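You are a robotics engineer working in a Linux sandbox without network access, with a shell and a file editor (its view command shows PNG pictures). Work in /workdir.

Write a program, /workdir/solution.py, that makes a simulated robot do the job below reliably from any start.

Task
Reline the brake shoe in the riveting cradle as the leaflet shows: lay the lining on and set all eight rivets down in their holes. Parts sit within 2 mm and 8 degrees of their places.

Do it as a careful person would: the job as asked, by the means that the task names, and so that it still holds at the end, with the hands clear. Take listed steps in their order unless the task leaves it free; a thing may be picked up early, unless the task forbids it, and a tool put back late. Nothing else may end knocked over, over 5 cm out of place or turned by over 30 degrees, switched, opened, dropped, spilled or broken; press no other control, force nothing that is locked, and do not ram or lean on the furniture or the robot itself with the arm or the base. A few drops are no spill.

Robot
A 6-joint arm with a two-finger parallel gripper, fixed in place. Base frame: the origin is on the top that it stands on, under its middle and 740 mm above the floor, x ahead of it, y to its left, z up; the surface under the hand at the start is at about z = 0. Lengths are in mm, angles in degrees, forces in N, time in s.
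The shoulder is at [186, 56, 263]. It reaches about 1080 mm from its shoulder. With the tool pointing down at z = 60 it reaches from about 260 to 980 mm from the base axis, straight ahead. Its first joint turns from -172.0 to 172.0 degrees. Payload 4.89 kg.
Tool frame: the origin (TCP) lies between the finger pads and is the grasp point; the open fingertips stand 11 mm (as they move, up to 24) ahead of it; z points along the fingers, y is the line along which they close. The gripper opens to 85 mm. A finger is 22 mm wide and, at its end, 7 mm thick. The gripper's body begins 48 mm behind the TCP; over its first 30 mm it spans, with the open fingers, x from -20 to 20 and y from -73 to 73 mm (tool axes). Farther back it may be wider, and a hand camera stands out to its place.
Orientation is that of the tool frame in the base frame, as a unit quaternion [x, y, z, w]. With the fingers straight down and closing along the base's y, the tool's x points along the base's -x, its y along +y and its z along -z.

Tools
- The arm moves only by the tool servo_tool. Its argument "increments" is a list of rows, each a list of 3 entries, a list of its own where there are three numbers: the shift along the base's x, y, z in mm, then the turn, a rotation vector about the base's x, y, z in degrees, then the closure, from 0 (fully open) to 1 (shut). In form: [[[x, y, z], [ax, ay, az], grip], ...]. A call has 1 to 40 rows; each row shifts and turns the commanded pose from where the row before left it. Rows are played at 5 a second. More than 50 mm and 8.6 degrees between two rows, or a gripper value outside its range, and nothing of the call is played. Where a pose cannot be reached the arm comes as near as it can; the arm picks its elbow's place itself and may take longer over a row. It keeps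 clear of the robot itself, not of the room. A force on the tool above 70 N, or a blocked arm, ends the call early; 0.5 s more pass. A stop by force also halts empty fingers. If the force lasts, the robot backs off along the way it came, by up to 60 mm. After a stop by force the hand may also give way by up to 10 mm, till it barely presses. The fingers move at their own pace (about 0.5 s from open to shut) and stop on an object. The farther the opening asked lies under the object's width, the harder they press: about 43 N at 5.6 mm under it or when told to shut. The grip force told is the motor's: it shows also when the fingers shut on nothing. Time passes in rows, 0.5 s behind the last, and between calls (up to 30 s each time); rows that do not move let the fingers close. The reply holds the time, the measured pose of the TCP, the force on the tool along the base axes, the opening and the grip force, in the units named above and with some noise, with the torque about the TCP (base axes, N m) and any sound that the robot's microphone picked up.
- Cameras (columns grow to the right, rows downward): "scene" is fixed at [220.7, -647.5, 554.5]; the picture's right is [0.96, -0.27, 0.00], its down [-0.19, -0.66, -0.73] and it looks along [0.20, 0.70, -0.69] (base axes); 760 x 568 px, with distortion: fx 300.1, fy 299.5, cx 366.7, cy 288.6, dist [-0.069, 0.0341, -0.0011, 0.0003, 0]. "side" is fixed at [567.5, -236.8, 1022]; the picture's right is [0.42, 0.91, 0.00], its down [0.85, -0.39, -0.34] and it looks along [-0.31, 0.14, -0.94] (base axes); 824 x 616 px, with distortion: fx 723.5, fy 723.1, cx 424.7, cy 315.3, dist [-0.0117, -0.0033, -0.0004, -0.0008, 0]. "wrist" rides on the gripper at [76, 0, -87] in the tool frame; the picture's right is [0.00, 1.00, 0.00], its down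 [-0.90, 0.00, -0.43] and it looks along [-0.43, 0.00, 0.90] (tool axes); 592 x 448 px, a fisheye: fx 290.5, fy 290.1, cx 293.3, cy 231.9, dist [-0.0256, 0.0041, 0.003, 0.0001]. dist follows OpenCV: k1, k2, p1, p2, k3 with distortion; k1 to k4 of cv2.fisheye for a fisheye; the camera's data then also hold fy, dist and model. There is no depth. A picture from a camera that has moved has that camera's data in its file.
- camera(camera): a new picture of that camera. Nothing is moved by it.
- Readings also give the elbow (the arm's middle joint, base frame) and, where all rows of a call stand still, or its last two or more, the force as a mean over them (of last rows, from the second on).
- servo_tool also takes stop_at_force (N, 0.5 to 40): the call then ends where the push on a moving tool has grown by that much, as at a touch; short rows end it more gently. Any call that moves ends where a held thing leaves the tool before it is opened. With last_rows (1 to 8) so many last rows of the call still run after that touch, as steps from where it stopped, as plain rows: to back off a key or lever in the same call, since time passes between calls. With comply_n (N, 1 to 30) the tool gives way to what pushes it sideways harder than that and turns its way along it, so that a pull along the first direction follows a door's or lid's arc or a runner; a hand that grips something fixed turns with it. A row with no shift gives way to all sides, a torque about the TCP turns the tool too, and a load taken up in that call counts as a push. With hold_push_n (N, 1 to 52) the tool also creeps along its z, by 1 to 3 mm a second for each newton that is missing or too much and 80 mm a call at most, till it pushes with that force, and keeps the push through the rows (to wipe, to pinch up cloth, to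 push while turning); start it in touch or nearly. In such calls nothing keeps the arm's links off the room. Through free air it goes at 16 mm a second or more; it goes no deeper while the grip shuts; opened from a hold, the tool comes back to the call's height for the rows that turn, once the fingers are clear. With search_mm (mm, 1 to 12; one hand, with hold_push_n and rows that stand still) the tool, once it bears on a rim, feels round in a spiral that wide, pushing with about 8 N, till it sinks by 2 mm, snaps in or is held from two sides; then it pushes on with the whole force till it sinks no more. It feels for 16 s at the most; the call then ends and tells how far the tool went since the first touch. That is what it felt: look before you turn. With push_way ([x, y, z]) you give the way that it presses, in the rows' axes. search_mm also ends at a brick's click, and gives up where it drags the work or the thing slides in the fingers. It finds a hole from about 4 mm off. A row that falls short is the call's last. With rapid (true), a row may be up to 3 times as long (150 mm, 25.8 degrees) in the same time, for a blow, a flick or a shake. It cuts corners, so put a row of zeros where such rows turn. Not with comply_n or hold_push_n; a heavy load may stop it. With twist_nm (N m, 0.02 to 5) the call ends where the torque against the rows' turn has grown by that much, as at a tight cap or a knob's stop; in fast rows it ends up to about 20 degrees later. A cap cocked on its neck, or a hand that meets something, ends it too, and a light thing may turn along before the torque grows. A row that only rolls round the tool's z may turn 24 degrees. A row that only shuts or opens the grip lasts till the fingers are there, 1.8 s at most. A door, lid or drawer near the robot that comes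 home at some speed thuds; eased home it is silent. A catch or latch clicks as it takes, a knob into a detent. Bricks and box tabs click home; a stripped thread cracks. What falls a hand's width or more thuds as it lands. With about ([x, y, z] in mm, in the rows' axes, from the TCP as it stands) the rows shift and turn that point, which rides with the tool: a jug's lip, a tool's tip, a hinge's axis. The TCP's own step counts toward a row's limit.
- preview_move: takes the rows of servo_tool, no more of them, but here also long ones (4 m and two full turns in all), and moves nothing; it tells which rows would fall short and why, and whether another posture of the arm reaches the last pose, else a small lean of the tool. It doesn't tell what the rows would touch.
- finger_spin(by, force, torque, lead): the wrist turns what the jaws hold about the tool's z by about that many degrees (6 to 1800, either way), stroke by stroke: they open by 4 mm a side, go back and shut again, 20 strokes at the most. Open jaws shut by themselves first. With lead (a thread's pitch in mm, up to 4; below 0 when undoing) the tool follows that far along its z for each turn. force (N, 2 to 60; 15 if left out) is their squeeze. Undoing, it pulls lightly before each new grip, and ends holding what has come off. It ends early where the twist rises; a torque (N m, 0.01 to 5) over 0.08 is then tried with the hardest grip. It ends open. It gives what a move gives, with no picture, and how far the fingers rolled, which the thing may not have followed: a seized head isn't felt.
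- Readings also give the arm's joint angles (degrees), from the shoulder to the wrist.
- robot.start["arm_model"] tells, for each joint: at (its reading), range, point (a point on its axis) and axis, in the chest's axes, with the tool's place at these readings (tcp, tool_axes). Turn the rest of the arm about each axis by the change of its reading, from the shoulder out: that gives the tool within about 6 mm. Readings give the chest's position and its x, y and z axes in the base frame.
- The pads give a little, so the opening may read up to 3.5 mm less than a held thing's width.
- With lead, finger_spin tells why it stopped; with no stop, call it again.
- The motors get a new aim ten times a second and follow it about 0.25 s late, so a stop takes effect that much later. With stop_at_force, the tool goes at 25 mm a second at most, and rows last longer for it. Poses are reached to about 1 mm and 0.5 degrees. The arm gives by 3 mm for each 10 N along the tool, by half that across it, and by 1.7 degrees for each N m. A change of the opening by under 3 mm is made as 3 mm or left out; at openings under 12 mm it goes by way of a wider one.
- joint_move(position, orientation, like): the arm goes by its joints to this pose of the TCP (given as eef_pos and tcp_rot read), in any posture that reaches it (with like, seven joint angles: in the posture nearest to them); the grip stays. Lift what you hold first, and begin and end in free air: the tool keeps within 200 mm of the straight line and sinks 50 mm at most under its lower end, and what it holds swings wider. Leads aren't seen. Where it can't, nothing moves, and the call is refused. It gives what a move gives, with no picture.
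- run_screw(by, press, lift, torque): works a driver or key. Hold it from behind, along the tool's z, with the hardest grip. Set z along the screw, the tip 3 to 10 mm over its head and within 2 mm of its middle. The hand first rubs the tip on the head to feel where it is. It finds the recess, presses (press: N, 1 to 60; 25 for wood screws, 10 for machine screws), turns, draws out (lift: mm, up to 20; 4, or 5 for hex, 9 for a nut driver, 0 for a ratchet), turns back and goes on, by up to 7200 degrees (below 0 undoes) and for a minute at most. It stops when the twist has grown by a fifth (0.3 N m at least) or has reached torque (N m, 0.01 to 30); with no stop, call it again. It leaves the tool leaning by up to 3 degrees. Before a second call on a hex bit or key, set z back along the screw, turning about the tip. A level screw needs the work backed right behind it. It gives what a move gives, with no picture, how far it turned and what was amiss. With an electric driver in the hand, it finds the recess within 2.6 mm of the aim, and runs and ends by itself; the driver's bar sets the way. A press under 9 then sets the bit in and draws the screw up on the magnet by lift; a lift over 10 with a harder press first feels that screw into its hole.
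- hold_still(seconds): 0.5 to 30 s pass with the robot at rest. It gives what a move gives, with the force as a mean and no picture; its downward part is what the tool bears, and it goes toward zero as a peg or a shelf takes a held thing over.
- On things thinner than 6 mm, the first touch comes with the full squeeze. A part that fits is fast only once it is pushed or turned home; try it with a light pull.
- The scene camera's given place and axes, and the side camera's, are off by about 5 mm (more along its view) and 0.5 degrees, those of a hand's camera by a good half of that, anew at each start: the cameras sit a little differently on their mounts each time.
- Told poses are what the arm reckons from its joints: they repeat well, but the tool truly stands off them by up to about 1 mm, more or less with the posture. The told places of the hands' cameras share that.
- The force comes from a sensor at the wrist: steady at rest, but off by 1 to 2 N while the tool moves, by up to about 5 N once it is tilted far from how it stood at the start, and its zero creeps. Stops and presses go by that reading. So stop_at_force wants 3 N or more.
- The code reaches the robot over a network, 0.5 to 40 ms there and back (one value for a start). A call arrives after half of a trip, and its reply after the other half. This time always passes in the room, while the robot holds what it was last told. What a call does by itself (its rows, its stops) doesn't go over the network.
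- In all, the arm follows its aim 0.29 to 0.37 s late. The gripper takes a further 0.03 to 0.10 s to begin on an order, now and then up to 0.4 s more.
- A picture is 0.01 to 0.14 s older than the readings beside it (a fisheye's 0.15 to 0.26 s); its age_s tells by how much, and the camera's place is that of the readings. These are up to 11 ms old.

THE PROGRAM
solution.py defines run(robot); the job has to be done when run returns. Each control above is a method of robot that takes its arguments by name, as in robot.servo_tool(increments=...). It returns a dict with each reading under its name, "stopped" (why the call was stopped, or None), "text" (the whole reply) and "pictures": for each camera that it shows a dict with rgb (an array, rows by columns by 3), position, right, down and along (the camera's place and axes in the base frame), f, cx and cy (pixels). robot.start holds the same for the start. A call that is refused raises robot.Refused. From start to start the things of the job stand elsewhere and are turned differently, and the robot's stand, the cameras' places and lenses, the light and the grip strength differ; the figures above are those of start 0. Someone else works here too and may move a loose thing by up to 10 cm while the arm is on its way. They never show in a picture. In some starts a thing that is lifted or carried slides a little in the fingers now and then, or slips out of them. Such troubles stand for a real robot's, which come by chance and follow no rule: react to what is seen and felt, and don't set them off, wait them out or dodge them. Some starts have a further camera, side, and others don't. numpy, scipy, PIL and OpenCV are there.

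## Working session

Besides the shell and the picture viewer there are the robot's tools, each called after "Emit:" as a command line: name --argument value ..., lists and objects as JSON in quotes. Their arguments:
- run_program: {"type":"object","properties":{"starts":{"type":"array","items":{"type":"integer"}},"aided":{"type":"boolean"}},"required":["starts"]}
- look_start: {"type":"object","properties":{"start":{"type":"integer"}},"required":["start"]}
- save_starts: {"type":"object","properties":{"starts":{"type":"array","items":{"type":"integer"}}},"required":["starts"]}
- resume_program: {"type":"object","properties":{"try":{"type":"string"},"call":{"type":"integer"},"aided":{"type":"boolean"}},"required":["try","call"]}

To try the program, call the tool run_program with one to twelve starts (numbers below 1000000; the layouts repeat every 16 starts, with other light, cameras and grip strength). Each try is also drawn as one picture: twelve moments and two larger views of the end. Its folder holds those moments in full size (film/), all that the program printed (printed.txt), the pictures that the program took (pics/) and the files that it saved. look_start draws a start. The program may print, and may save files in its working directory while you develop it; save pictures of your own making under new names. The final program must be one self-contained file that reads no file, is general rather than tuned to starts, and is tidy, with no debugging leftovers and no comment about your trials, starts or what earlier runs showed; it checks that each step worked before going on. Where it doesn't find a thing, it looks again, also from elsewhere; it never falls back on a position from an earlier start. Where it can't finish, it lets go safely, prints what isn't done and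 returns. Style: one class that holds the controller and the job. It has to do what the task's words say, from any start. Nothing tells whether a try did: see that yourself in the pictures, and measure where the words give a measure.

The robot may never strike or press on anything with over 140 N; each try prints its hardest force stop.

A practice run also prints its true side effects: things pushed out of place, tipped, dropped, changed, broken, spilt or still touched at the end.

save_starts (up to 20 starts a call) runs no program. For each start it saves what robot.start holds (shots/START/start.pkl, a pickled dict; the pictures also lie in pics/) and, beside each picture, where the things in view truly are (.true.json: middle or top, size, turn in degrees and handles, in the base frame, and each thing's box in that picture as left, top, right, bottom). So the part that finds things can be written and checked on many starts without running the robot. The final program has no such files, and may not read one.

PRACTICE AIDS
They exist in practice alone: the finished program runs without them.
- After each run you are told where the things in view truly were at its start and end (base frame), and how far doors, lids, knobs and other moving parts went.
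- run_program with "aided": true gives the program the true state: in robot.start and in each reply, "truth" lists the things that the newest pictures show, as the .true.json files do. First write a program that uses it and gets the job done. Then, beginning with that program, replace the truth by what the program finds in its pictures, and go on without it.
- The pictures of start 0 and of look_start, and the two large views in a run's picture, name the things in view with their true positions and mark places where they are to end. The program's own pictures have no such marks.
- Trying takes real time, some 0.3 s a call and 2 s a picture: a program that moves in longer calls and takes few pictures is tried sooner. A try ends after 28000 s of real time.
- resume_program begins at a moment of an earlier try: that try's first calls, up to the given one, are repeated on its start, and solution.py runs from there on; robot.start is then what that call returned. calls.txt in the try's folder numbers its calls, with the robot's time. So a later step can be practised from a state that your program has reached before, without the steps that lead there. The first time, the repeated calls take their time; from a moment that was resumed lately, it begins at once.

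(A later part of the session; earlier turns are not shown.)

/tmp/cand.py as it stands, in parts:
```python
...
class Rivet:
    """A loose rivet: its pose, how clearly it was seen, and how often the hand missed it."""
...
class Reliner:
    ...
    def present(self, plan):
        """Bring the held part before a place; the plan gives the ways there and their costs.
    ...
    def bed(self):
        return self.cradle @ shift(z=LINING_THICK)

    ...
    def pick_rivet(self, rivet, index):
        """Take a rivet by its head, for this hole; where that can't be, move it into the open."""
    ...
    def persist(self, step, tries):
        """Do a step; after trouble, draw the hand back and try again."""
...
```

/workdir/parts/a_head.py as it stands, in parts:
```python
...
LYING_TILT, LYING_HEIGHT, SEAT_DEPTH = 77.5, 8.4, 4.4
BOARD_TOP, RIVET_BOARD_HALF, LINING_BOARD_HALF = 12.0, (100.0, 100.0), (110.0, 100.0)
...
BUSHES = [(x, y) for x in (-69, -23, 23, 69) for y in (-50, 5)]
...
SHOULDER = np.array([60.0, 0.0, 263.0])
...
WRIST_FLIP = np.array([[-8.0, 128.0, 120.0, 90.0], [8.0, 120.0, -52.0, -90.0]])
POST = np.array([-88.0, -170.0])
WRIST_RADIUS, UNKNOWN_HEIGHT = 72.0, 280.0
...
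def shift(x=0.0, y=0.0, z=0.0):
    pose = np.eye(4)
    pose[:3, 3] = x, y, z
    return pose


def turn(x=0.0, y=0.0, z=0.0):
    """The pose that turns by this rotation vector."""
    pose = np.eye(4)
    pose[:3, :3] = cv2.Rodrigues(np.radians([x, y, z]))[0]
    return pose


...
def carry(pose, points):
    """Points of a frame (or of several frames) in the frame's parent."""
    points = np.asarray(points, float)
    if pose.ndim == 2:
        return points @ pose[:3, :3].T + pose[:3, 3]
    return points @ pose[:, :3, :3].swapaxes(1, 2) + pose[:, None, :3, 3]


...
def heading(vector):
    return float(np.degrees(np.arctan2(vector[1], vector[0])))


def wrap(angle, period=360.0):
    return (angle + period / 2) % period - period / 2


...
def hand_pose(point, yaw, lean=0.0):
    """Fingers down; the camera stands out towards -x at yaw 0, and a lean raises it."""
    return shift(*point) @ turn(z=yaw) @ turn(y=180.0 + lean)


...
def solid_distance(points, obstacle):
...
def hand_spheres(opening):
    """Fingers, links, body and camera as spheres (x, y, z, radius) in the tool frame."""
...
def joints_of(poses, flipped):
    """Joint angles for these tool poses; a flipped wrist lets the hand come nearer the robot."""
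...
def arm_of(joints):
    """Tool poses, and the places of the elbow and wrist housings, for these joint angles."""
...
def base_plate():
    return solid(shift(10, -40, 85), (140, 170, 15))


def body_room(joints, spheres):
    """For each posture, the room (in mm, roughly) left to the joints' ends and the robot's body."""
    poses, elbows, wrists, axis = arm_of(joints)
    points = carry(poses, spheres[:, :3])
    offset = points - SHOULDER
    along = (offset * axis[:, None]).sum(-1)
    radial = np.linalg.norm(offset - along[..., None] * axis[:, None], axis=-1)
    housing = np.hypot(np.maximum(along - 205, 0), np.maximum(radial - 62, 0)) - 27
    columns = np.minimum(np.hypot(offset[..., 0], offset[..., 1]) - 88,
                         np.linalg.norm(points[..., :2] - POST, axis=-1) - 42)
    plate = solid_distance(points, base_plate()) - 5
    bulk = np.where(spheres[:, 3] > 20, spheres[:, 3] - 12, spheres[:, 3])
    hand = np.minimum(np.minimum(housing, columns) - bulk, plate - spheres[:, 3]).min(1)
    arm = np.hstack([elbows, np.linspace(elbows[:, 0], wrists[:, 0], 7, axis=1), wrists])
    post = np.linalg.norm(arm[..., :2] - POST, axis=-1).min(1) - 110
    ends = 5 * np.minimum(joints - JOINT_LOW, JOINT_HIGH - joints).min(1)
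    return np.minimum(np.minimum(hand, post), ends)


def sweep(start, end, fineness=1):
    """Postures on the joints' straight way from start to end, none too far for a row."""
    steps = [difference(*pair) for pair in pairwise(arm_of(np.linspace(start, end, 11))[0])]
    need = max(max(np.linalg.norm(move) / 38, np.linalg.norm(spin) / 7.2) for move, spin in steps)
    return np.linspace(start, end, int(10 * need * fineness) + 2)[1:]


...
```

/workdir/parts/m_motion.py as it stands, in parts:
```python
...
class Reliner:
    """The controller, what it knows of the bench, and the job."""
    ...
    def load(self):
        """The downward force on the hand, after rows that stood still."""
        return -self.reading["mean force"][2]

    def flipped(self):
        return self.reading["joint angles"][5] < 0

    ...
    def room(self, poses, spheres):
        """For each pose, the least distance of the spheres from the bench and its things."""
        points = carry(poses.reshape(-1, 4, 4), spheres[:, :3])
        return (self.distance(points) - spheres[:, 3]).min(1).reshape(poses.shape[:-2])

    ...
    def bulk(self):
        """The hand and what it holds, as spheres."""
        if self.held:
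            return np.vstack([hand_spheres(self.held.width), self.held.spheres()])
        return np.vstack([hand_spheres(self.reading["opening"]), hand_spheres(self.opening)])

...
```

```bash
cd /workdir && grep "way refused" runs/058_start129/notes.txt | head -16; ./rep.sh 058_start129 '5[2-9]\|6[0-6]' 420; grep "^c60 \|^c64 " runs/058_start129/replies.txt | grep -o "joint angles[^;]*;"; grep -n "def route" -A75 parts/m_motion.py | grep -n note
```

```text
698s c60 #15 way refused True [8.4 18.0 130.9 -23.9 -85.7 -92.9] 28.62
698s c60 #15 way refused True [4.4 19.9 129.5 -27.1 -82.4 -127.0] 28.66
698s c60 #15 way refused True [14.5 18.4 129.7 -23.6 -90.7 -57.2] 28.72
698s c60 #15 way refused True [17.5 31.1 114.0 -42.7 -93.1 96.1] 28.77
698s c60 #15 way refused True [19.9 21.0 126.3 -26.4 -95.4 -22.0] 28.81
698s c60 #15 way refused True [21.0 30.1 115.0 -40.5 -96.3 69.7] 28.83
698s c60 #15 way refused True [13.3 30.8 114.9 -42.7 -89.4 121.6] 28.84
698s c60 #15 way refused True [22.9 24.5 121.9 -31.2 -98.0 11.1] 28.86
698s c60 #15 way refused True [23.1 27.8 117.8 -36.4 -98.1 41.6] 28.87
698s c60 #15 way refused True [12.7 24.7 122.4 -32.4 -81.6 -148.9] 29.02
698s c60 #15 way refused True [9.0 29.1 117.7 -40.5 -85.9 147.1] 29.26
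698s c60 #15 way refused True [14.4 21.8 125.5 -27.8 -83.1 -117.0] 30.22
698s c60 #15 way refused True [18.7 20.5 126.4 -25.3 -87.0 -82.7] 30.29
698s c60 #15 way refused True [24.2 21.4 124.7 -25.8 -92.1 -47.6] 30.38
698s c60 #15 way refused True [8.4 18.0 130.9 -23.9 -85.7 -92.9] 28.62
698s c60 #15 way refused True [4.4 19.9 129.5 -27.1 -82.4 -127.0] 28.66
c52 servo_tool 40 [81.2 -61.2 41.2] {} |  eef_pos: [243.6, -303.0, 193.6] ;  force: [-0.5, -1.0, 0.9] ;  opening: 25.1 ;  
c53 servo_tool 4 [-42.8 37.3 6.8] {} |  eef_pos: [200.6, -265.9, 200.3] ;  force: [-0.6, -0.8, -0.5] ;   opening: 25.1 ;  
c54 preview_move 20 [-99.2 39.8 -176.0] {} | every row is in reach
c55 servo_tool 20 [-102.5 7.7 -131.5] {} |  eef_pos: [98.3, -258.3, 69.2] ;  force: [-0.6, -1.0, -0.6] ;   opening: 25.1 ;  
c56 camera 0  {'camera': 'wrist'} | taken
c57 servo_tool 6 [2.3 24.5 -31.6] {} |  eef_pos: [100.5, -233.9, 38.0] ;  force: [-1.1, -0.9, 0.0] ;   opening: 30.0 ;  
c58 servo_tool 6 [0.5 10.3 -13.5] {'stop_at_force': 8} |  eef_pos: [101.2, -223.8, 25.8] ;  force: [-1.9, -2.6, 4.5] ;  opening: 30.0 ;  
c59 servo_tool 4 [0.0 0.0 0.0] {} |  eef_pos: [101.1, -223.3, 26.3] ;  force: [-1.3, -1.3, 5.6] ;   opening: 21.7 ;  
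c60 servo_tool 8 [-3.0 -20.3 28.3] {} |  eef_pos: [98.6, -243.8, 52.5] ;  force: [-0.6, -0.7, 0.1] ;   opening: 21.7 ;  
c61 servo_tool 12 [0.0 0.0 -52.2] {'stop_at_force': 5} |  eef_pos: [98.5, -243.6, 27.3] ;  force: [-1.2, -0.3, 1.5] ;  opening: 21.3 ;   ; stopped in row 8: the force on the tool changed by as much as was asked; the commanded pose now lies on the row's line, as far along as the tool got
c62 servo_tool 4 [0.0 0.0 0.0] {} |  eef_pos: [98.5, -243.6, 27.2] ;  force: [-1.1, -0.3, 0.4] ;   opening: 84.7 ;  
c63 servo_tool 5 [0.0 0.0 32.0] {} |  eef_pos: [98.5, -243.6, 59.1] ;  force: [-0.8, 0.1, 0.1] ;  opening: 84.7 ;  
c64 servo_tool 40 [48.6 -125.2 174.2] {} |  eef_pos: [225.0, -340.8, 254.5] ;  force: [-1.2, -1.7, 2.7] ;  opening: 84.7 ;  
joint angles: [-108.0, 46.1, 0.0, 113.6, -56.0, -95.2, -7.5] ;
joint angles: [-108.0, -4.9, 0.0, 126.4, 89.3, 58.1, -7.6] ;
45:234-                note("flip")
73:262-            note("way refused", poses is None, starts[choice], totals[choice])
```

```bash
cd /workdir && for f in runs/0{2[7-9],3*,4*}_start*/notes.txt; do [ -f $f ] || continue; grep -q "_DROP\|SEED" $(dirname $f)/solution.py && continue; awk -v d=$(basename $(dirname $f)) '/ pick /{p=$5" "$6" "$7; t=$1} /stopped:/ && !/force on the tool/{print d, t, p, "|", $0}' $f; done | cut -c1-210 | head -60
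```

```text
027_start31   | 54s c32 #6 stopped: stopped in row 3: it sank and bears again, or is held from two sides;  | open 56.00 at (309.10 -74.30 120.50)
027_start33   | 50s c32 #6 stopped: stopped in row 3: it sank and bears again, or is held from two sides;  | open 56.10 at (309.60 -23.80 119.80)
027_start36 105s [291.8 -377.8 21.0] | 114s c73 #16 stopped: stopped in row 8: the held thing left the tool; the commanded pose is  | open 0.00 at (385.00 -171.60 151.90)
027_start36 364s [262.0 -329.1 33.0] | 375s c253 #49 stopped: stopped in row 20: the held thing left the tool; the commanded pose is | open 0.00 at (323.80 129.20 152.30)
027_start37   | 55s c32 #6 stopped: stopped in row 3: it sank and bears again, or is held from two sides;  | open 56.10 at (309.70 -75.50 120.00)
027_start37 244s [320.2 -357.9 33.0] | 253s c163 #31 stopped: stopped in row 4: the held thing left the tool; the commanded pose is  | open 0.00 at (372.00 -250.60 112.30)
027_start37 363s [242.1 -455.6 8.4] | 379s c242 #46 stopped: stopped in row 39: the held thing left the tool; the commanded pose is | open 0.00 at (329.90 -204.10 144.70)
027_start39   | 51s c32 #6 stopped: stopped in row 3: it sank and bears again, or is held from two sides;  | open 56.00 at (309.60 25.00 120.00)
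027_start40   | 56s c32 #6 stopped: stopped in row 3: it sank and bears again, or is held from two sides;  | open 56.00 at (309.00 -74.50 120.50)
028_start45   | 52s c32 #6 stopped: stopped in row 3: it sank and bears again, or is held from two sides;  | open 55.90 at (309.30 25.40 120.20)
028_start45 108s [355.6 -377.8 21.0] | 118s c74 #16 stopped: stopped in row 14: the held thing left the tool; the commanded pose is | open 0.00 at (359.00 5.10 193.60)
028_start46   | 40s c25 #5 stopped: stopped in row 6: the held thing left the tool; the commanded pose is  | open 4.50 at (303.20 298.00 97.60)
028_start46   | 94s c54 #11 stopped: stopped in row 3: it sank and bears again, or is held from two sides;  | open 56.00 at (308.90 25.50 120.80)
028_start47   | 54s c32 #6 stopped: stopped in row 3: it sank and bears again, or is held from two sides;  | open 56.00 at (309.10 -73.60 120.00)
028_start49   | 56s c32 #6 stopped: stopped in row 3: it sank and bears again, or is held from two sides;  | open 56.00 at (309.20 -25.10 119.80)
028_start50   | 52s c32 #6 stopped: stopped in row 3: it sank and bears again, or is held from two sides;  | open 56.10 at (310.70 -75.00 120.60)
028_start50 221s [169.7 -348.4 21.0] | 230s c149 #31 stopped: stopped in row 9: the held thing left the tool; the commanded pose is  | open 0.00 at (297.50 -195.70 134.60)
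028_start52   | 54s c32 #6 stopped: stopped in row 3: it sank and bears again, or is held from two sides;  | open 56.00 at (309.20 24.90 119.80)
028_start72   | 54s c32 #6 stopped: stopped in row 3: it sank and bears again, or is held from two sides;  | open 56.00 at (309.70 -73.40 120.10)
031_start14 621s [304.8 250.8 20.4] | 628s c44 #9 stopped: stopped in row 6: the held thing left the tool; the commanded pose is  | open 0.00 at (302.30 252.40 75.20)
034_start1 551s [454.8 -199.3 8.4] | 558s c16 #3 stopped: stopped in row 6: the held thing left the tool; the commanded pose is  | open 0.00 at (436.20 -209.40 58.70)
038_start81   | 52s c32 #6 stopped: stopped in row 3: it sank and bears again, or is held from two sides;  | open 56.20 at (309.40 -24.90 119.80)
038_start82   | 54s c32 #6 stopped: stopped in row 3: it sank and bears again, or is held from two sides;  | open 56.00 at (311.00 -75.30 119.10)
038_start82 304s [447.1 -231.1 8.4] | 315s c190 #41 stopped: stopped in row 14: the held thing left the tool; the commanded pose is | open 0.00 at (367.20 81.30 86.30)
038_start82 525s [387.1 80.0 8.4] | 531s c313 #75 stopped: stopped in row 3: the held thing left the tool; the commanded pose is  | open 0.00 at (389.40 65.00 44.60)
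038_start83   | 52s c32 #6 stopped: stopped in row 3: it sank and bears again, or is held from two sides;  | open 56.10 at (310.70 26.20 121.50)
038_start85   | 54s c32 #6 stopped: stopped in row 3: it sank and bears again, or is held from two sides;  | open 56.10 at (310.00 -74.90 120.70)
038_start87   | 56s c32 #6 stopped: stopped in row 3: it sank and bears again, or is held from two sides;  | open 56.00 at (309.30 24.40 119.30)
038_start89 108s [295.4 -411.8 33.0] | 118s c73 #16 stopped: stopped in row 6: the held thing left the tool; the commanded pose is  | open 0.00 at (328.90 -343.90 145.80)
038_start91   | 53s c32 #6 stopped: stopped in row 3: it sank and bears again, or is held from two sides;  | open 55.90 at (272.70 165.50 124.50)
044_start0 231s [167.8 -300.7 21.0] | 242s c150 #31 stopped: stopped in row 16: the held thing left the tool; the commanded pose is | open 0.00 at (344.60 28.30 185.30)
044_start4   | 52s c32 #6 stopped: stopped in row 3: it sank and bears again, or is held from two sides;  | open 55.90 at (309.10 25.30 120.50)
044_start6   | 55s c32 #6 stopped: stopped in row 3: it sank and bears again, or is held from two sides;  | open 56.00 at (309.50 -73.60 120.90)
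044_start7   | 58s c32 #6 stopped: stopped in row 3: it sank and bears again, or is held from two sides;  | open 55.90 at (310.80 27.20 119.20)
047_start105   | 55s c32 #6 stopped: stopped in row 3: it sank and bears again, or is held from two sides;  | open 55.90 at (309.00 -72.40 119.50)
047_start111   | 56s c32 #6 stopped: stopped in row 3: it sank and bears again, or is held from two sides;  | open 56.00 at (309.10 -74.30 118.60)
047_start111 115s [216.1 -461.8 21.0] | 125s c74 #16 stopped: stopped in row 7: the held thing left the tool; the commanded pose is  | open 0.00 at (292.70 -363.70 141.90)
047_start111 379s [251.9 -424.2 33.0] | 394s c229 #49 stopped: stopped in row 7: the held thing left the tool; the commanded pose is  | open 0.00 at (292.60 -166.60 110.60)
047_start112   | 53s c32 #6 stopped: stopped in row 3: it sank and bears again, or is held from two sides;  | open 56.20 at (309.70 -74.30 119.30)
```

```bash
cd /workdir && python3 - <<'E'
def rep(p,old,new):
    s=open(p).read(); assert s.count(old)==1,(p,old); open(p,'w').write(s.replace(old,new))
rep('parts/a_head.py','''    arm = np.hstack([elbows, np.linspace(elbows[:, 0], wrists[:, 0], 7, axis=1), wrists])
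    post = np.linalg.norm(arm[..., :2] - POST, axis=-1).min(1) - 110
''','''    forearm = np.hstack([np.linspace(elbows[:, 0], wrists[:, 0], 9, axis=1), wrists])
    post = np.min([np.linalg.norm(link[..., :2] - POST, axis=-1).min(1) - least
                   for link, least in ((elbows, 110), (forearm, 100))], 0)
''')
E
grep -n "def perches" -A14 parts/a_head.py; grep -n "def flip(" -A48 parts/m_motion.py
```

```text
254:def perches(joints):
255-    """A posture itself, and postures above it through which the arm can leave or approach it."""
256-    pose, flipped = arm_of(joints[None])[0][0], joints[4] < 0
257-    way = unit(pose[:2, 3] - SHOULDER[:2])
258-    raised = [shift(*out * way, up) @ pose for up, out in ((45, 0), (90, 0), (90, 30))]
259-    upright = [hand_pose((*(SHOULDER[:2] + reach * way), height), 0.0) for height, reach in (
260-        (110, 330), (170, 300), (210, 330), (260, 330), (200, 380), (330, 350), (380, 420))]
261-    postures = joints_of(np.array(raised + upright), flipped)
262-    postures[len(raised):, 5] = joints[5]
263-    reared = [joints - (0, angle, 0, 0, 0, 0) for angle in (10, 20)]
264-    return [tuple(posture) for posture in (joints, *postures, *reared)]
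226:    def flip(self):
227-        """Turn the wrist over, well above the bench; tell whether there was room for that."""
228-        now = self.joints()
229-        for swing in sorted(range(-60, 61, 15), key=abs):
230-            stops = np.c_[[now[0] + swing] * 2, WRIST_FLIP, [np.clip(now[5], -120, 120)] * 2]
231-            first, last = stops[::-1] if self.flipped() else stops
232-            roomy = self.room(arm_of(sweep(first, last))[0], self.bulk()).min() > 45
233-            if roomy and (poses := self.route(first, [last])) is not None:
234-                note("flip")
235-                self.play(poses)
236-                return True
237-        return False
238-
239-    def travel(self, ways, costs=0.0):
240-        """Go to the start of the cheapest run of poses that the arm can do; give its number."""
241-        self.make_room()
242-        ways = np.array(ways)
243-        starts = np.array([joints_of(ways[:, 0], flipped) for flipped in (False, True)])
244-        costs = costs + np.zeros((2, len(ways)))
245-        for _ in range(14):
246-            totals = costs + self.effort(ways)
247-            choice = np.unravel_index(totals.argmin(), totals.shape)
248-            if not np.isfinite(totals[choice]):
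249-                break
250-            if choice[0] != self.flipped():
251-                if not self.flip():
252-                    costs[choice[0]] = np.inf
253-                continue
254-            poses = self.route(starts[choice])
255-            if poses is not None:
256-                few = poses[::-(len(poses) // 30 + 1)][::-1]
257-                if self.in_reach([*few, *ways[choice[1], 1:]]):
258-                    self.cost = totals[choice]
259-                    self.attempt = ways[choice[1], 0]
260-                    self.play(poses)
261-                    return choice[1]
262-            note("way refused", poses is None, starts[choice], totals[choice])
263-            costs[np.abs(starts - starts[choice]).max(2) < 20] += 1.5
264-            costs[choice] = np.inf
265-        raise Trouble("the arm finds no free way")
```

```bash
cd /workdir && cat fake.py | head -60; cat t37.py | head -50; nproc
```

```text
"""the controller against a kinematic stand-in, with true places"""
import glob,pickle,json
open('/tmp/all.py','w').write(''.join(open(f).read() for f in sorted(glob.glob('/workdir/parts/[a-z]_*.py')))); exec(compile(open('/tmp/all.py').read(),'/tmp/all.py','exec'))
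np.set_printoptions(precision=1,suppress=True,linewidth=170)
def note(*a): pass
ST=pickle.load(open('/workdir/shots/0/start.pkl','rb'))
class Fake:
    Refused=KeyError
    def __init__(s): s.start=dict(ST); s.P=None; s.rows=0
    def preview_move(s,increments): return dict(text='ok')
    def servo_tool(s,increments,**k):
        for m,r,g in increments:
            s.P[:3,:3]=turn(*r)[:3,:3]@s.P[:3,:3]; s.P[:3,3]+=m; s.rows+=1
        return dict(eef_pos=s.P[:3,3].tolist(),tcp_rot=Rotation.from_matrix(s.P[:3,:3]).as_quat(),stopped=None,opening=max(85*(1-g),16),force=[0,0,0])
def truth(s):
    T={}
    for f in glob.glob(f'/workdir/shots/{s}/pics/*.true.json'):
        d=json.load(open(f)); d=d if isinstance(d,list) else d['things']
        for t in d: T[(t['name'],tuple(t.get('centre',t.get('middle'))))]=t
    return list(T.values())
def world(s):
    from data import load
    T=load(s)[1]
    r=Fake(); me=Reliner(r); r.P=me.aim.copy()
    g=lambda n:[t for t in T if t['name'].endswith(n)]
    P=lambda t,z=0:shift(*t['centre'][:2],z)@turn(z=t['yaw'])
    me.cradle=P(g('cradle')[0],98)
    if me.cradle[:2,1]@(me.cradle[:2,3]-SHOULDER[:2])<0: me.cradle=me.cradle@turn(z=180)
    me.lining=me.cradle@shift(z=11); me.loose_lining=P(g('lining')[0],52)
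    lf=g('leaflet')[0]; me.leaflet=P(lf)@shift(y=-101)
    me.boards=[(P(g('rivet board')[0]),RIVET_BOARD_HALF,BUSHES),(P(g('lining board')[0]),LINING_BOARD_HALF,())]
    me.truth=g('rivet')
    for t in me.truth:
        if t['tilt']<30: me.rivets.append(Rivet(shift(*t['centre'][:2],t['foot_top_z'][1]),.9))
    return me
def put(me,P): me.aim=P.copy(); me.robot.P=P.copy()
def note_truth(*a): pass
from rv import *
V,m=load('048_start5')
R=Reliner.__new__(Reliner); R.__dict__.update(m); R.lining_laid=True
for i in (159,160,161,162,170,174):
    print(i,[hidden(np.array([141,-113,z]),V[i].camera[:3,3],R.screens()) for z in (0,21)])
2
```

```bash
cd /workdir && cat > t39.py <<'E'
"""planning only: pick a lying rivet near the base plate and bring it to a hole or the board. t39.py PARTSDIR lo hi"""
import sys,glob,pickle,time
src=''.join(open(f).read() for f in sorted(glob.glob(f'/workdir/{sys.argv[1]}/[a-z]_*.py'))); exec(src)
np.set_printoptions(precision=0,suppress=True,linewidth=170)
LOG=[]
def note(*a): LOG.append(a)
def note_truth(*a): pass
ST=pickle.load(open('/workdir/shots/0/start.pkl','rb'))
def real_room(j):
    P,E,W,_=arm_of(j); sp=hand_spheres(30)
    f=np.hstack([np.linspace(E[:,0],W[:,0],20,axis=1),W])
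    return np.minimum(np.linalg.norm(f[...,:2]-POST,axis=-1).min(1)-88,(np.linalg.norm(carry(P,sp[:,:3])[...,:2]-POST,axis=-1)-sp[:,3]).min(1)-18)
class Fake:
    Refused=KeyError
    def __init__(s): s.start=dict(ST); s.P=None; s.j=None; s.rows=0
    def walk(s,increments):
        P,j=s.P.copy(),s.j
        for m,r,g in increments:
            Q=P.copy(); Q[:3,:3]=turn(*r)[:3,:3]@P[:3,:3]; Q[:3,3]+=m
            c=np.array([joints_of(Q[None],f)[0] for f in (False,True)]); k=c[np.abs(wrap(c-j)).max(1).argmin()]
            if real_room(k[None])[0]<0: return P,j,False
            P,j=Q,k
        return P,j,True
    def preview_move(s,increments): return dict(text='ok' if s.walk(increments)[2] else 'would fall short')
    def servo_tool(s,increments,**k):
        s.P,s.j,ok=s.walk(increments); g=increments[-1][2]; s.rows+=len(increments)
        return {'eef_pos':s.P[:3,3].tolist(),'tcp_rot':Rotation.from_matrix(s.P[:3,:3]).as_quat(),'stopped':None,'opening':max(85*(1-g),16),'mean force':[0,0,0],'text':'' if ok else 'out of reach','joint angles':[*s.j[:2],0,*s.j[2:]]}
Reliner.last_look=lambda self,r:r.pose
Reliner.look=lambda self:None
held_rivet=lambda view,e:(e,1.0)
for seed in range(int(sys.argv[2]),int(sys.argv[3])):
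    rng=np.random.default_rng(seed); r=Fake(); self=Reliner(r); dy=rng.choice([-50,0,50])
    self.cradle=shift(310,-25+dy,98)@turn(z=-90); self.lining=self.bed(); self.lining_laid=True
    self.leaflet=shift(569,-15+dy,0)@turn(z=-93)@shift(y=-76.5)
    self.boards=[(shift(329,-298+dy)@turn(z=-81),RIVET_BOARD_HALF,BUSHES),(shift(325,246+dy)@turn(z=-83),LINING_BOARD_HALF,())]
    self.depot=shift(305,244+dy,52)@turn(z=-83)
    while True:
        x,y=rng.uniform(40,190),rng.uniform(-300,100); d=solid_distance(np.array([x,y,85.]),base_plate())
        if max(x-150,-210-y)>-25 and d<45: break
    self.aim=hand_pose((300,-250,200),0); r.P=self.aim.copy(); r.j=joints_of(self.aim[None],False)[0]; self.reading=r.servo_tool([[[0,0,0],[0,0,0],0]])
    rivet=Rivet(shift(x,y,LYING_HEIGHT)@turn(z=rng.uniform(0,360))@turn(y=LYING_TILT),.9,True); self.rivets=[rivet]
    T=[]; t0=time.process_time(); LOG.clear()
    def step():
        try:
            if not self.held: self.pick_rivet(rivet,7); T.append('picked'+' flipped'*int(self.flipped()))
            if self.held.tries: self.present(partial(self.setting_ways,7)); T.append('hole')
            else: self.present(self.resting_ways); T.append('aside')
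        except Trouble as t: T.append(str(t)[-12:]); raise
    try: self.persist(step,4); ok='OK'
    except Trouble: ok='FAIL'
    print(seed,ok,'%.0f %.0f out %.0f'%(x,y,max(x-150,-210-y)),'cpu %.0f'%(time.process_time()-t0),T,'refused',sum(l[0]=='way refused' for l in LOG),flush=True)
E
export OMP_NUM_THREADS=1 OPENBLAS_NUM_THREADS=1
(timeout 560 python3 t39.py parts_v13 0 24 > /tmp/a.txt 2>&1 &) ; timeout 560 python3 t39.py parts 0 24 > /tmp/b.txt 2>&1; cat /tmp/a.txt; echo; cat /tmp/b.txt
```

```text
0 OK 177 -57 out 27 cpu 26 [' no free way', ' no free way', 'picked flipped', 'aside'] refused 0
1 OK 182 -175 out 32 cpu 25 [' no free way', ' no free way', 'picked', 'aside'] refused 0
2 OK 149 -225 out 15 cpu 26 [' no free way', ' no free way', 'picked', 'aside'] refused 0
3 FAIL 128 -5 out -22 cpu 45 [' no free way', ' no free way', ' no free way', ' no free way'] refused 0
4 FAIL 158 94 out 8 cpu 102 [' no free way', ' no free way', 'picked flipped', ' no free way', ' no free way'] refused 28
5 OK 161 -94 out 11 cpu 26 [' no free way', ' no free way', 'picked', 'aside'] refused 0
6 FAIL 135 -30 out -15 cpu 44 [' no free way', ' no free way', ' no free way', ' no free way'] refused 0
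7 OK 175 10 out 25 cpu 24 [' no free way', ' no free way', 'picked flipped', 'aside'] refused 0
8 OK 188 -173 out 38 cpu 24 [' no free way', ' no free way', 'picked', 'aside'] refused 0
9 FAIL 157 -14 out 7 cpu 40 [' no free way', ' no free way', ' no free way', ' no free way'] refused 0
10 OK 166 -130 out 16 cpu 2 ['picked flipped', 'hole'] refused 0
11 OK 44 -241 out 31 cpu 25 [' no free way', ' no free way', 'picked', 'aside'] refused 0
12 OK 182 -224 out 32 cpu 24 [' no free way', ' no free way', 'picked flipped', 'aside'] refused 0
13 OK 168 24 out 18 cpu 24 [' no free way', ' no free way', 'picked', 'aside'] refused 0
14 OK 169 -43 out 19 cpu 24 [' no free way', ' no free way', 'picked flipped', 'aside'] refused 0
15 OK 162 -162 out 12 cpu 23 [' no free way', ' no free way', 'picked', 'aside'] refused 0
16 OK 160 -226 out 16 cpu 23 [' no free way', ' no free way', 'picked', 'aside'] refused 0

0 OK 177 -57 out 27 cpu 26 [' no free way', ' no free way', 'picked flipped', 'aside'] refused 0
1 OK 182 -175 out 32 cpu 25 [' no free way', ' no free way', 'picked', 'aside'] refused 0
2 OK 149 -225 out 15 cpu 25 [' no free way', ' no free way', 'picked', 'aside'] refused 0
3 FAIL 128 -5 out -22 cpu 44 [' no free way', ' no free way', ' no free way', ' no free way'] refused 0
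4 FAIL 158 94 out 8 cpu 103 [' no free way', ' no free way', 'picked flipped', ' no free way', ' no free way'] refused 28
5 OK 161 -94 out 11 cpu 26 [' no free way', ' no free way', 'picked', 'aside'] refused 0
6 FAIL 135 -30 out -15 cpu 44 [' no free way', ' no free way', ' no free way', ' no free way'] refused 0
7 OK 175 10 out 25 cpu 24 [' no free way', ' no free way', 'picked flipped', 'aside'] refused 0
8 OK 188 -173 out 38 cpu 24 [' no free way', ' no free way', 'picked', 'aside'] refused 0
9 FAIL 157 -14 out 7 cpu 42 [' no free way', ' no free way', ' no free way', ' no free way'] refused 0
10 OK 166 -130 out 16 cpu 2 ['picked flipped', 'hole'] refused 0
11 OK 44 -241 out 31 cpu 24 [' no free way', ' no free way', 'picked', 'aside'] refused 0
12 OK 182 -224 out 32 cpu 24 [' no free way', ' no free way', 'picked flipped', 'aside'] refused 0
13 OK 168 24 out 18 cpu 25 [' no free way', ' no free way', 'picked', 'aside'] refused 0
14 OK 169 -43 out 19 cpu 24 [' no free way', ' no free way', 'picked flipped', 'aside'] refused 0
15 OK 162 -162 out 12 cpu 23 [' no free way', ' no free way', 'picked', 'aside'] refused 0
16 OK 160 -226 out 16 cpu 24 [' no free way', ' no free way', 'picked', 'aside'] refused 0
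```

```bash
cd /workdir && python3 - <<'E'
def rep(p,old,new):
    s=open(p).read(); assert s.count(old)==1,(p,old); open(p,'w').write(s.replace(old,new))
rep('parts/a_head.py','''    upright = [hand_pose((*(SHOULDER[:2] + reach * way), height), 0.0) for height, reach in (
''','''    way = turn(z=max(heading(way), POST_BEARING))[:2, 0]
    upright = [hand_pose((*(SHOULDER[:2] + reach * way), height), 0.0) for height, reach in (
''')
rep('parts/a_head.py','POST = np.array([-88.0, -170.0])','POST, POST_BEARING = np.array([-88.0, -170.0]), -72.0')
rep('parts/m_motion.py','''            roomy = self.room(arm_of(sweep(first, last))[0], self.bulk()).min() > 45
''','''            turning = sweep(first, last)
            roomy = (self.room(arm_of(turning)[0], self.bulk()).min() > 45
                     and body_room(turning, self.bulk()).min() > 0)
''')
rep('parts/m_motion.py','''            costs[choice] = np.inf
        raise Trouble''','''            costs[choice[0]] += 1.5 * (poses is None and self.flipped())
            costs[choice] = np.inf
        raise Trouble''')
E
grep -n "def pick_rivet" -A14 parts/o_job.py
sed -i 's/^for seed in range(int(sys.argv\[2\]),int(sys.argv\[3\])):/for seed in map(int,sys.argv[2:]):/; s/^        if max(x-150,-210-y)>-25 and d<45: break/        if seed>=100: x,y=rng.uniform(60,150),rng.uniform(-250,-195)\n        if max(x-150,-210-y)>-25 and d<45 or seed>=100: break/; s/r,True); self.rivets/XX/; s/,.9,True); self.rivets=\[rivet\]/,.9,True,2); self.rivets=[rivet]/; s/self.persist(step,4)/self.persist(step,3)/' t39.py
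export OMP_NUM_THREADS=1 OPENBLAS_NUM_THREADS=1
(timeout 570 python3 t39.py parts_v13 4 $(seq 100 118) > /tmp/a.txt 2>&1 &) ; timeout 570 python3 t39.py parts 4 $(seq 100 118) > /tmp/b.txt 2>&1; cat /tmp/a.txt; echo; cat /tmp/b.txt
```

```text
290:    def pick_rivet(self, rivet, index):
291-        """Take a rivet by its head, for this hole; where that can't be, move it into the open."""
292-        self.rivets.remove(rivet)
293-        grasps, openings, costs = self.head_grips(rivet.pose, index)
294-        awkward = rivet.misses > 1 or not np.isfinite(costs).any()
295-        if awkward:
296-            grasps, openings, costs = self.any_grips(rivet.pose)
297-        self.rivets.append(rivet)
298-        self.opening, rivet.misses, rivet.sure = PICK_OPENING, rivet.misses + 1, False
299-        if not len(grasps):
300-            raise Trouble("a rivet lies where the fingers cannot take it")
301-        choice = self.travel(np.stack([grasps @ shift(z=-LOOK_BACK), grasps], 1), costs)
302-        note("pick", rivet.pose[:3, 3], "cost", self.cost, "lean", lean_of(grasps[choice]),
303-             "hold", lean_of(inverse(grasps[choice]) @ rivet.pose), self.joints(), awkward, openings[choice])
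304-        self.doubts.append(rivet.pose[:3, 3])
4 FAIL 158 94 out 8 cpu 132 ['picked flipped', ' no free way', ' no free way', ' no free way'] refused 42
100 OK 64 -196 out -14 cpu 22 ['picked', 'aside'] refused 0
101 OK 113 -234 out 24 cpu 22 ['picked', 'aside'] refused 0
102 OK 87 -212 out 2 cpu 21 ['picked', 'aside'] refused 0
103 OK 137 -203 out -7 cpu 22 ['picked', 'aside'] refused 0
104 OK 71 -229 out 19 cpu 22 ['picked flipped', 'aside'] refused 7
105 OK 106 -228 out 18 cpu 23 ['picked', 'aside'] refused 4
106 OK 102 -197 out -13 cpu 21 ['picked', 'aside'] refused 0
107 OK 126 -223 out 13 cpu 22 ['picked', 'aside'] refused 0
108 OK 92 -237 out 27 cpu 22 ['picked', 'aside'] refused 5
109 OK 90 -217 out 7 cpu 21 ['picked', 'aside'] refused 0
110 OK 105 -237 out 27 cpu 23 ['picked', 'aside'] refused 0
111 OK 119 -208 out -2 cpu 22 ['picked', 'aside'] refused 0
112 OK 62 -246 out 36 cpu 23 ['picked', 'aside'] refused 0
113 OK 115 -225 out 15 cpu 24 ['picked', 'aside'] refused 0

4 OK 158 94 out 8 cpu 42 ['picked flipped', 'aside'] refused 7
100 OK 64 -196 out -14 cpu 22 ['picked', 'aside'] refused 0
101 OK 113 -234 out 24 cpu 22 ['picked', 'aside'] refused 0
102 OK 87 -212 out 2 cpu 22 ['picked', 'aside'] refused 0
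103 OK 137 -203 out -7 cpu 21 ['picked', 'aside'] refused 0
104 OK 71 -229 out 19 cpu 21 ['picked', 'aside'] refused 0
105 OK 106 -228 out 18 cpu 22 ['picked', 'aside'] refused 0
106 OK 102 -197 out -13 cpu 22 ['picked', 'aside'] refused 0
107 OK 126 -223 out 13 cpu 22 ['picked', 'aside'] refused 0
108 OK 92 -237 out 27 cpu 22 ['picked', 'aside'] refused 0
109 OK 90 -217 out 7 cpu 22 ['picked', 'aside'] refused 0
110 OK 105 -237 out 27 cpu 22 ['picked', 'aside'] refused 0
111 OK 119 -208 out -2 cpu 22 ['picked', 'aside'] refused 0
112 OK 62 -246 out 36 cpu 22 ['picked', 'aside'] refused 0
113 OK 115 -225 out 15 cpu 22 ['picked', 'aside'] refused 0
114 OK 123 -217 out 7 cpu 22 ['picked', 'aside'] refused 0
115 OK 134 -250 out 40 cpu 22 ['picked', 'aside'] refused 0
116 OK 146 -222 out 12 cpu 23 ['picked', 'aside'] refused 0
117 OK 92 -222 out 12 cpu 24 ['picked', 'aside'] refused 0
118 OK 79 -221 out 11 cpu 24 ['picked flipped', 'aside'] refused 0
```

```bash
cd /workdir; ls; ls parts; cat build.sh; cat final.py; diff -r parts parts_v13 | head -200
```

```text
__pycache__
build.sh
chk.py
data.py
debug_tail.py
dev.py
ed.py
exp
fake.py
final.py
final_v1.py
final_v2.py
final_v3.py
final_v4.py
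final_v5.py
fit0.py
geo.py
kin.py
lib.py
mkres.py
mo.py
mont.py
mounts.pkl
mounts2.pkl
parts
parts_v1
parts_v10
parts_v11
parts_v12
parts_v13
parts_v2
parts_v3
parts_v4
parts_v5
parts_v6
parts_v7
parts_v8
parts_v9
pics
prev.pkl
rep.sh
runs
rv.py
shots
solution.py
start0
summ.py
t1.py
t10.py
t11.py
t12.py
t13.py
t14.py
t15.py
t16.py
t17.py
t18.py
t19.py
t2.py
t20.py
t21.py
t22.py
t23.py
t24.py
t25.py
t26.py
t27.py
t28.py
t29.py
t3.py
t30.py
t31.py
t32.py
t33.py
t34.py
t35.py
t36.py
t37.py
t38.py
t39.py
t4.py
t5.py
t6.py
t7.py
t8.py
t9.py
t_bundle.py
t_close.py
t_dims.py
t_locate.py
t_prof.py
t_riv.py
t_seat.py
tl.py
tl2.py
tl3.py
v
x0.npy
zoom.py
a_head.py
b_view.py
c_fit.py
d_models.py
e_rivets.py
f_grips.py
m_motion.py
n_look.py
o_job.py
#!/bin/bash
cd /workdir; cat parts/[a-z]_*.py debug_tail.py > solution.py; python3 -m py_compile solution.py && wc -l solution.py
"""build the program without its development notes"""
import ast,glob,re,sys
src=''.join(open(f).read() for f in sorted(glob.glob('/workdir/parts/[a-z]_*.py')))
drop=set()
for n in ast.walk(ast.parse(src)):
    if isinstance(n,ast.Expr) and isinstance(n.value,ast.Call) and getattr(n.value.func,'id','') in('note','note_truth') or isinstance(n,ast.Assign) and ast.unparse(n.targets[0]) in('self.cost','hole_shows.last'):
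        drop|=set(range(n.lineno,n.end_lineno+1))
out=''.join(l for i,l in enumerate(src.splitlines(True),1) if i not in drop)
tree=ast.parse(out); open(sys.argv[1],'w').write(out)
loads={n.id for n in ast.walk(tree) if isinstance(n,ast.Name) and isinstance(n.ctx,ast.Load)}|{n.attr for n in ast.walk(tree) if isinstance(n,ast.Attribute) and isinstance(n.ctx,ast.Load)}
for n in ast.walk(tree):
    if isinstance(n,(ast.FunctionDef,ast.ClassDef)) and n.name not in loads and not n.name.startswith('__'): print('unused def',n.name)
    if isinstance(n,ast.alias) and (n.asname or n.name) not in loads: print('unused import',n.name)
    if isinstance(n,ast.Attribute) and isinstance(n.ctx,ast.Store) and n.attr not in loads: print('unused attr',n.attr)
    if isinstance(n,ast.FunctionDef):
        L={m.id for m in ast.walk(n) if isinstance(m,ast.Name) and isinstance(m.ctx,ast.Load)}
        for m in ast.walk(n):
            if isinstance(m,ast.Name) and isinstance(m.ctx,ast.Store) and m.id not in L and m.id!='_': print('unused local',n.name,m.id)
        for a in n.args.args:
            if a.arg not in L and a.arg!='self': print('unused arg',n.name,a.arg)
for n in tree.body:
    if isinstance(n,ast.Assign):
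        for m in ast.walk(n.targets[0]):
            if isinstance(m,ast.Name) and m.id not in loads: print('unused const',m.id)
for i,l in enumerate(out.splitlines(),1):
    if len(l)>100: print('long',i,len(l),l.strip()[:50])
print(len(out.splitlines()),'lines')
diff -r parts/a_head.py parts_v13/a_head.py
39c39
< POST, POST_BEARING = np.array([-88.0, -170.0]), -72.0
---
> POST = np.array([-88.0, -170.0])
229c229
<     poses, elbows, wrists, axis = arm_of(joints)
---
>     poses, elbows, _, axis = arm_of(joints)
235,236c235
<     columns = np.minimum(np.hypot(offset[..., 0], offset[..., 1]) - 88,
<                          np.linalg.norm(points[..., :2] - POST, axis=-1) - 42)
---
>     column = np.hypot(offset[..., 0], offset[..., 1]) - 88
239,242c238,239
<     hand = np.minimum(np.minimum(housing, columns) - bulk, plate - spheres[:, 3]).min(1)
<     forearm = np.hstack([np.linspace(elbows[:, 0], wrists[:, 0], 9, axis=1), wrists])
<     post = np.min([np.linalg.norm(link[..., :2] - POST, axis=-1).min(1) - least
<                    for link, least in ((elbows, 110), (forearm, 100))], 0)
---
>     hand = np.minimum(np.minimum(housing, column) - bulk, plate - spheres[:, 3]).min(1)
>     post = np.linalg.norm(elbows[..., :2] - POST, axis=-1).min(1) - 110
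259d255
<     way = turn(z=max(heading(way), POST_BEARING))[:2, 0]
diff -r parts/m_motion.py parts_v13/m_motion.py
171d170
<         steps = np.array([shift(*step) for step in product((0, -18, 18), repeat=3)])
173,174c172,174
<             for _ in range(4):
<                 poses = steps @ self.aim
---
>             if body_room(self.joints()[None], spheres)[0] < 0:
>                 steps = product((0, -18, 18), repeat=3)
>                 poses = np.array([shift(*step) @ self.aim for step in steps])
176,180c176
<                 if body[0] >= 0:
<                     break
<                 room = np.minimum(body, self.room(poses, spheres))
<                 better = [poses[index] for index in np.argsort(-room) if room[index] > room[0]]
<                 self.line(next((pose for pose in better if self.in_reach([pose])), self.aim), 8)
---
>                 self.line(poses[np.minimum(body, self.room(poses, spheres)).argmax()], 8)
232,234c228
<             turning = sweep(first, last)
<             roomy = (self.room(arm_of(turning)[0], self.bulk()).min() > 45
<                      and body_room(turning, self.bulk()).min() > 0)
---
>             roomy = self.room(arm_of(sweep(first, last))[0], self.bulk()).min() > 45
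266d259
<             costs[choice[0]] += 1.5 * (poses is None and self.flipped())
```

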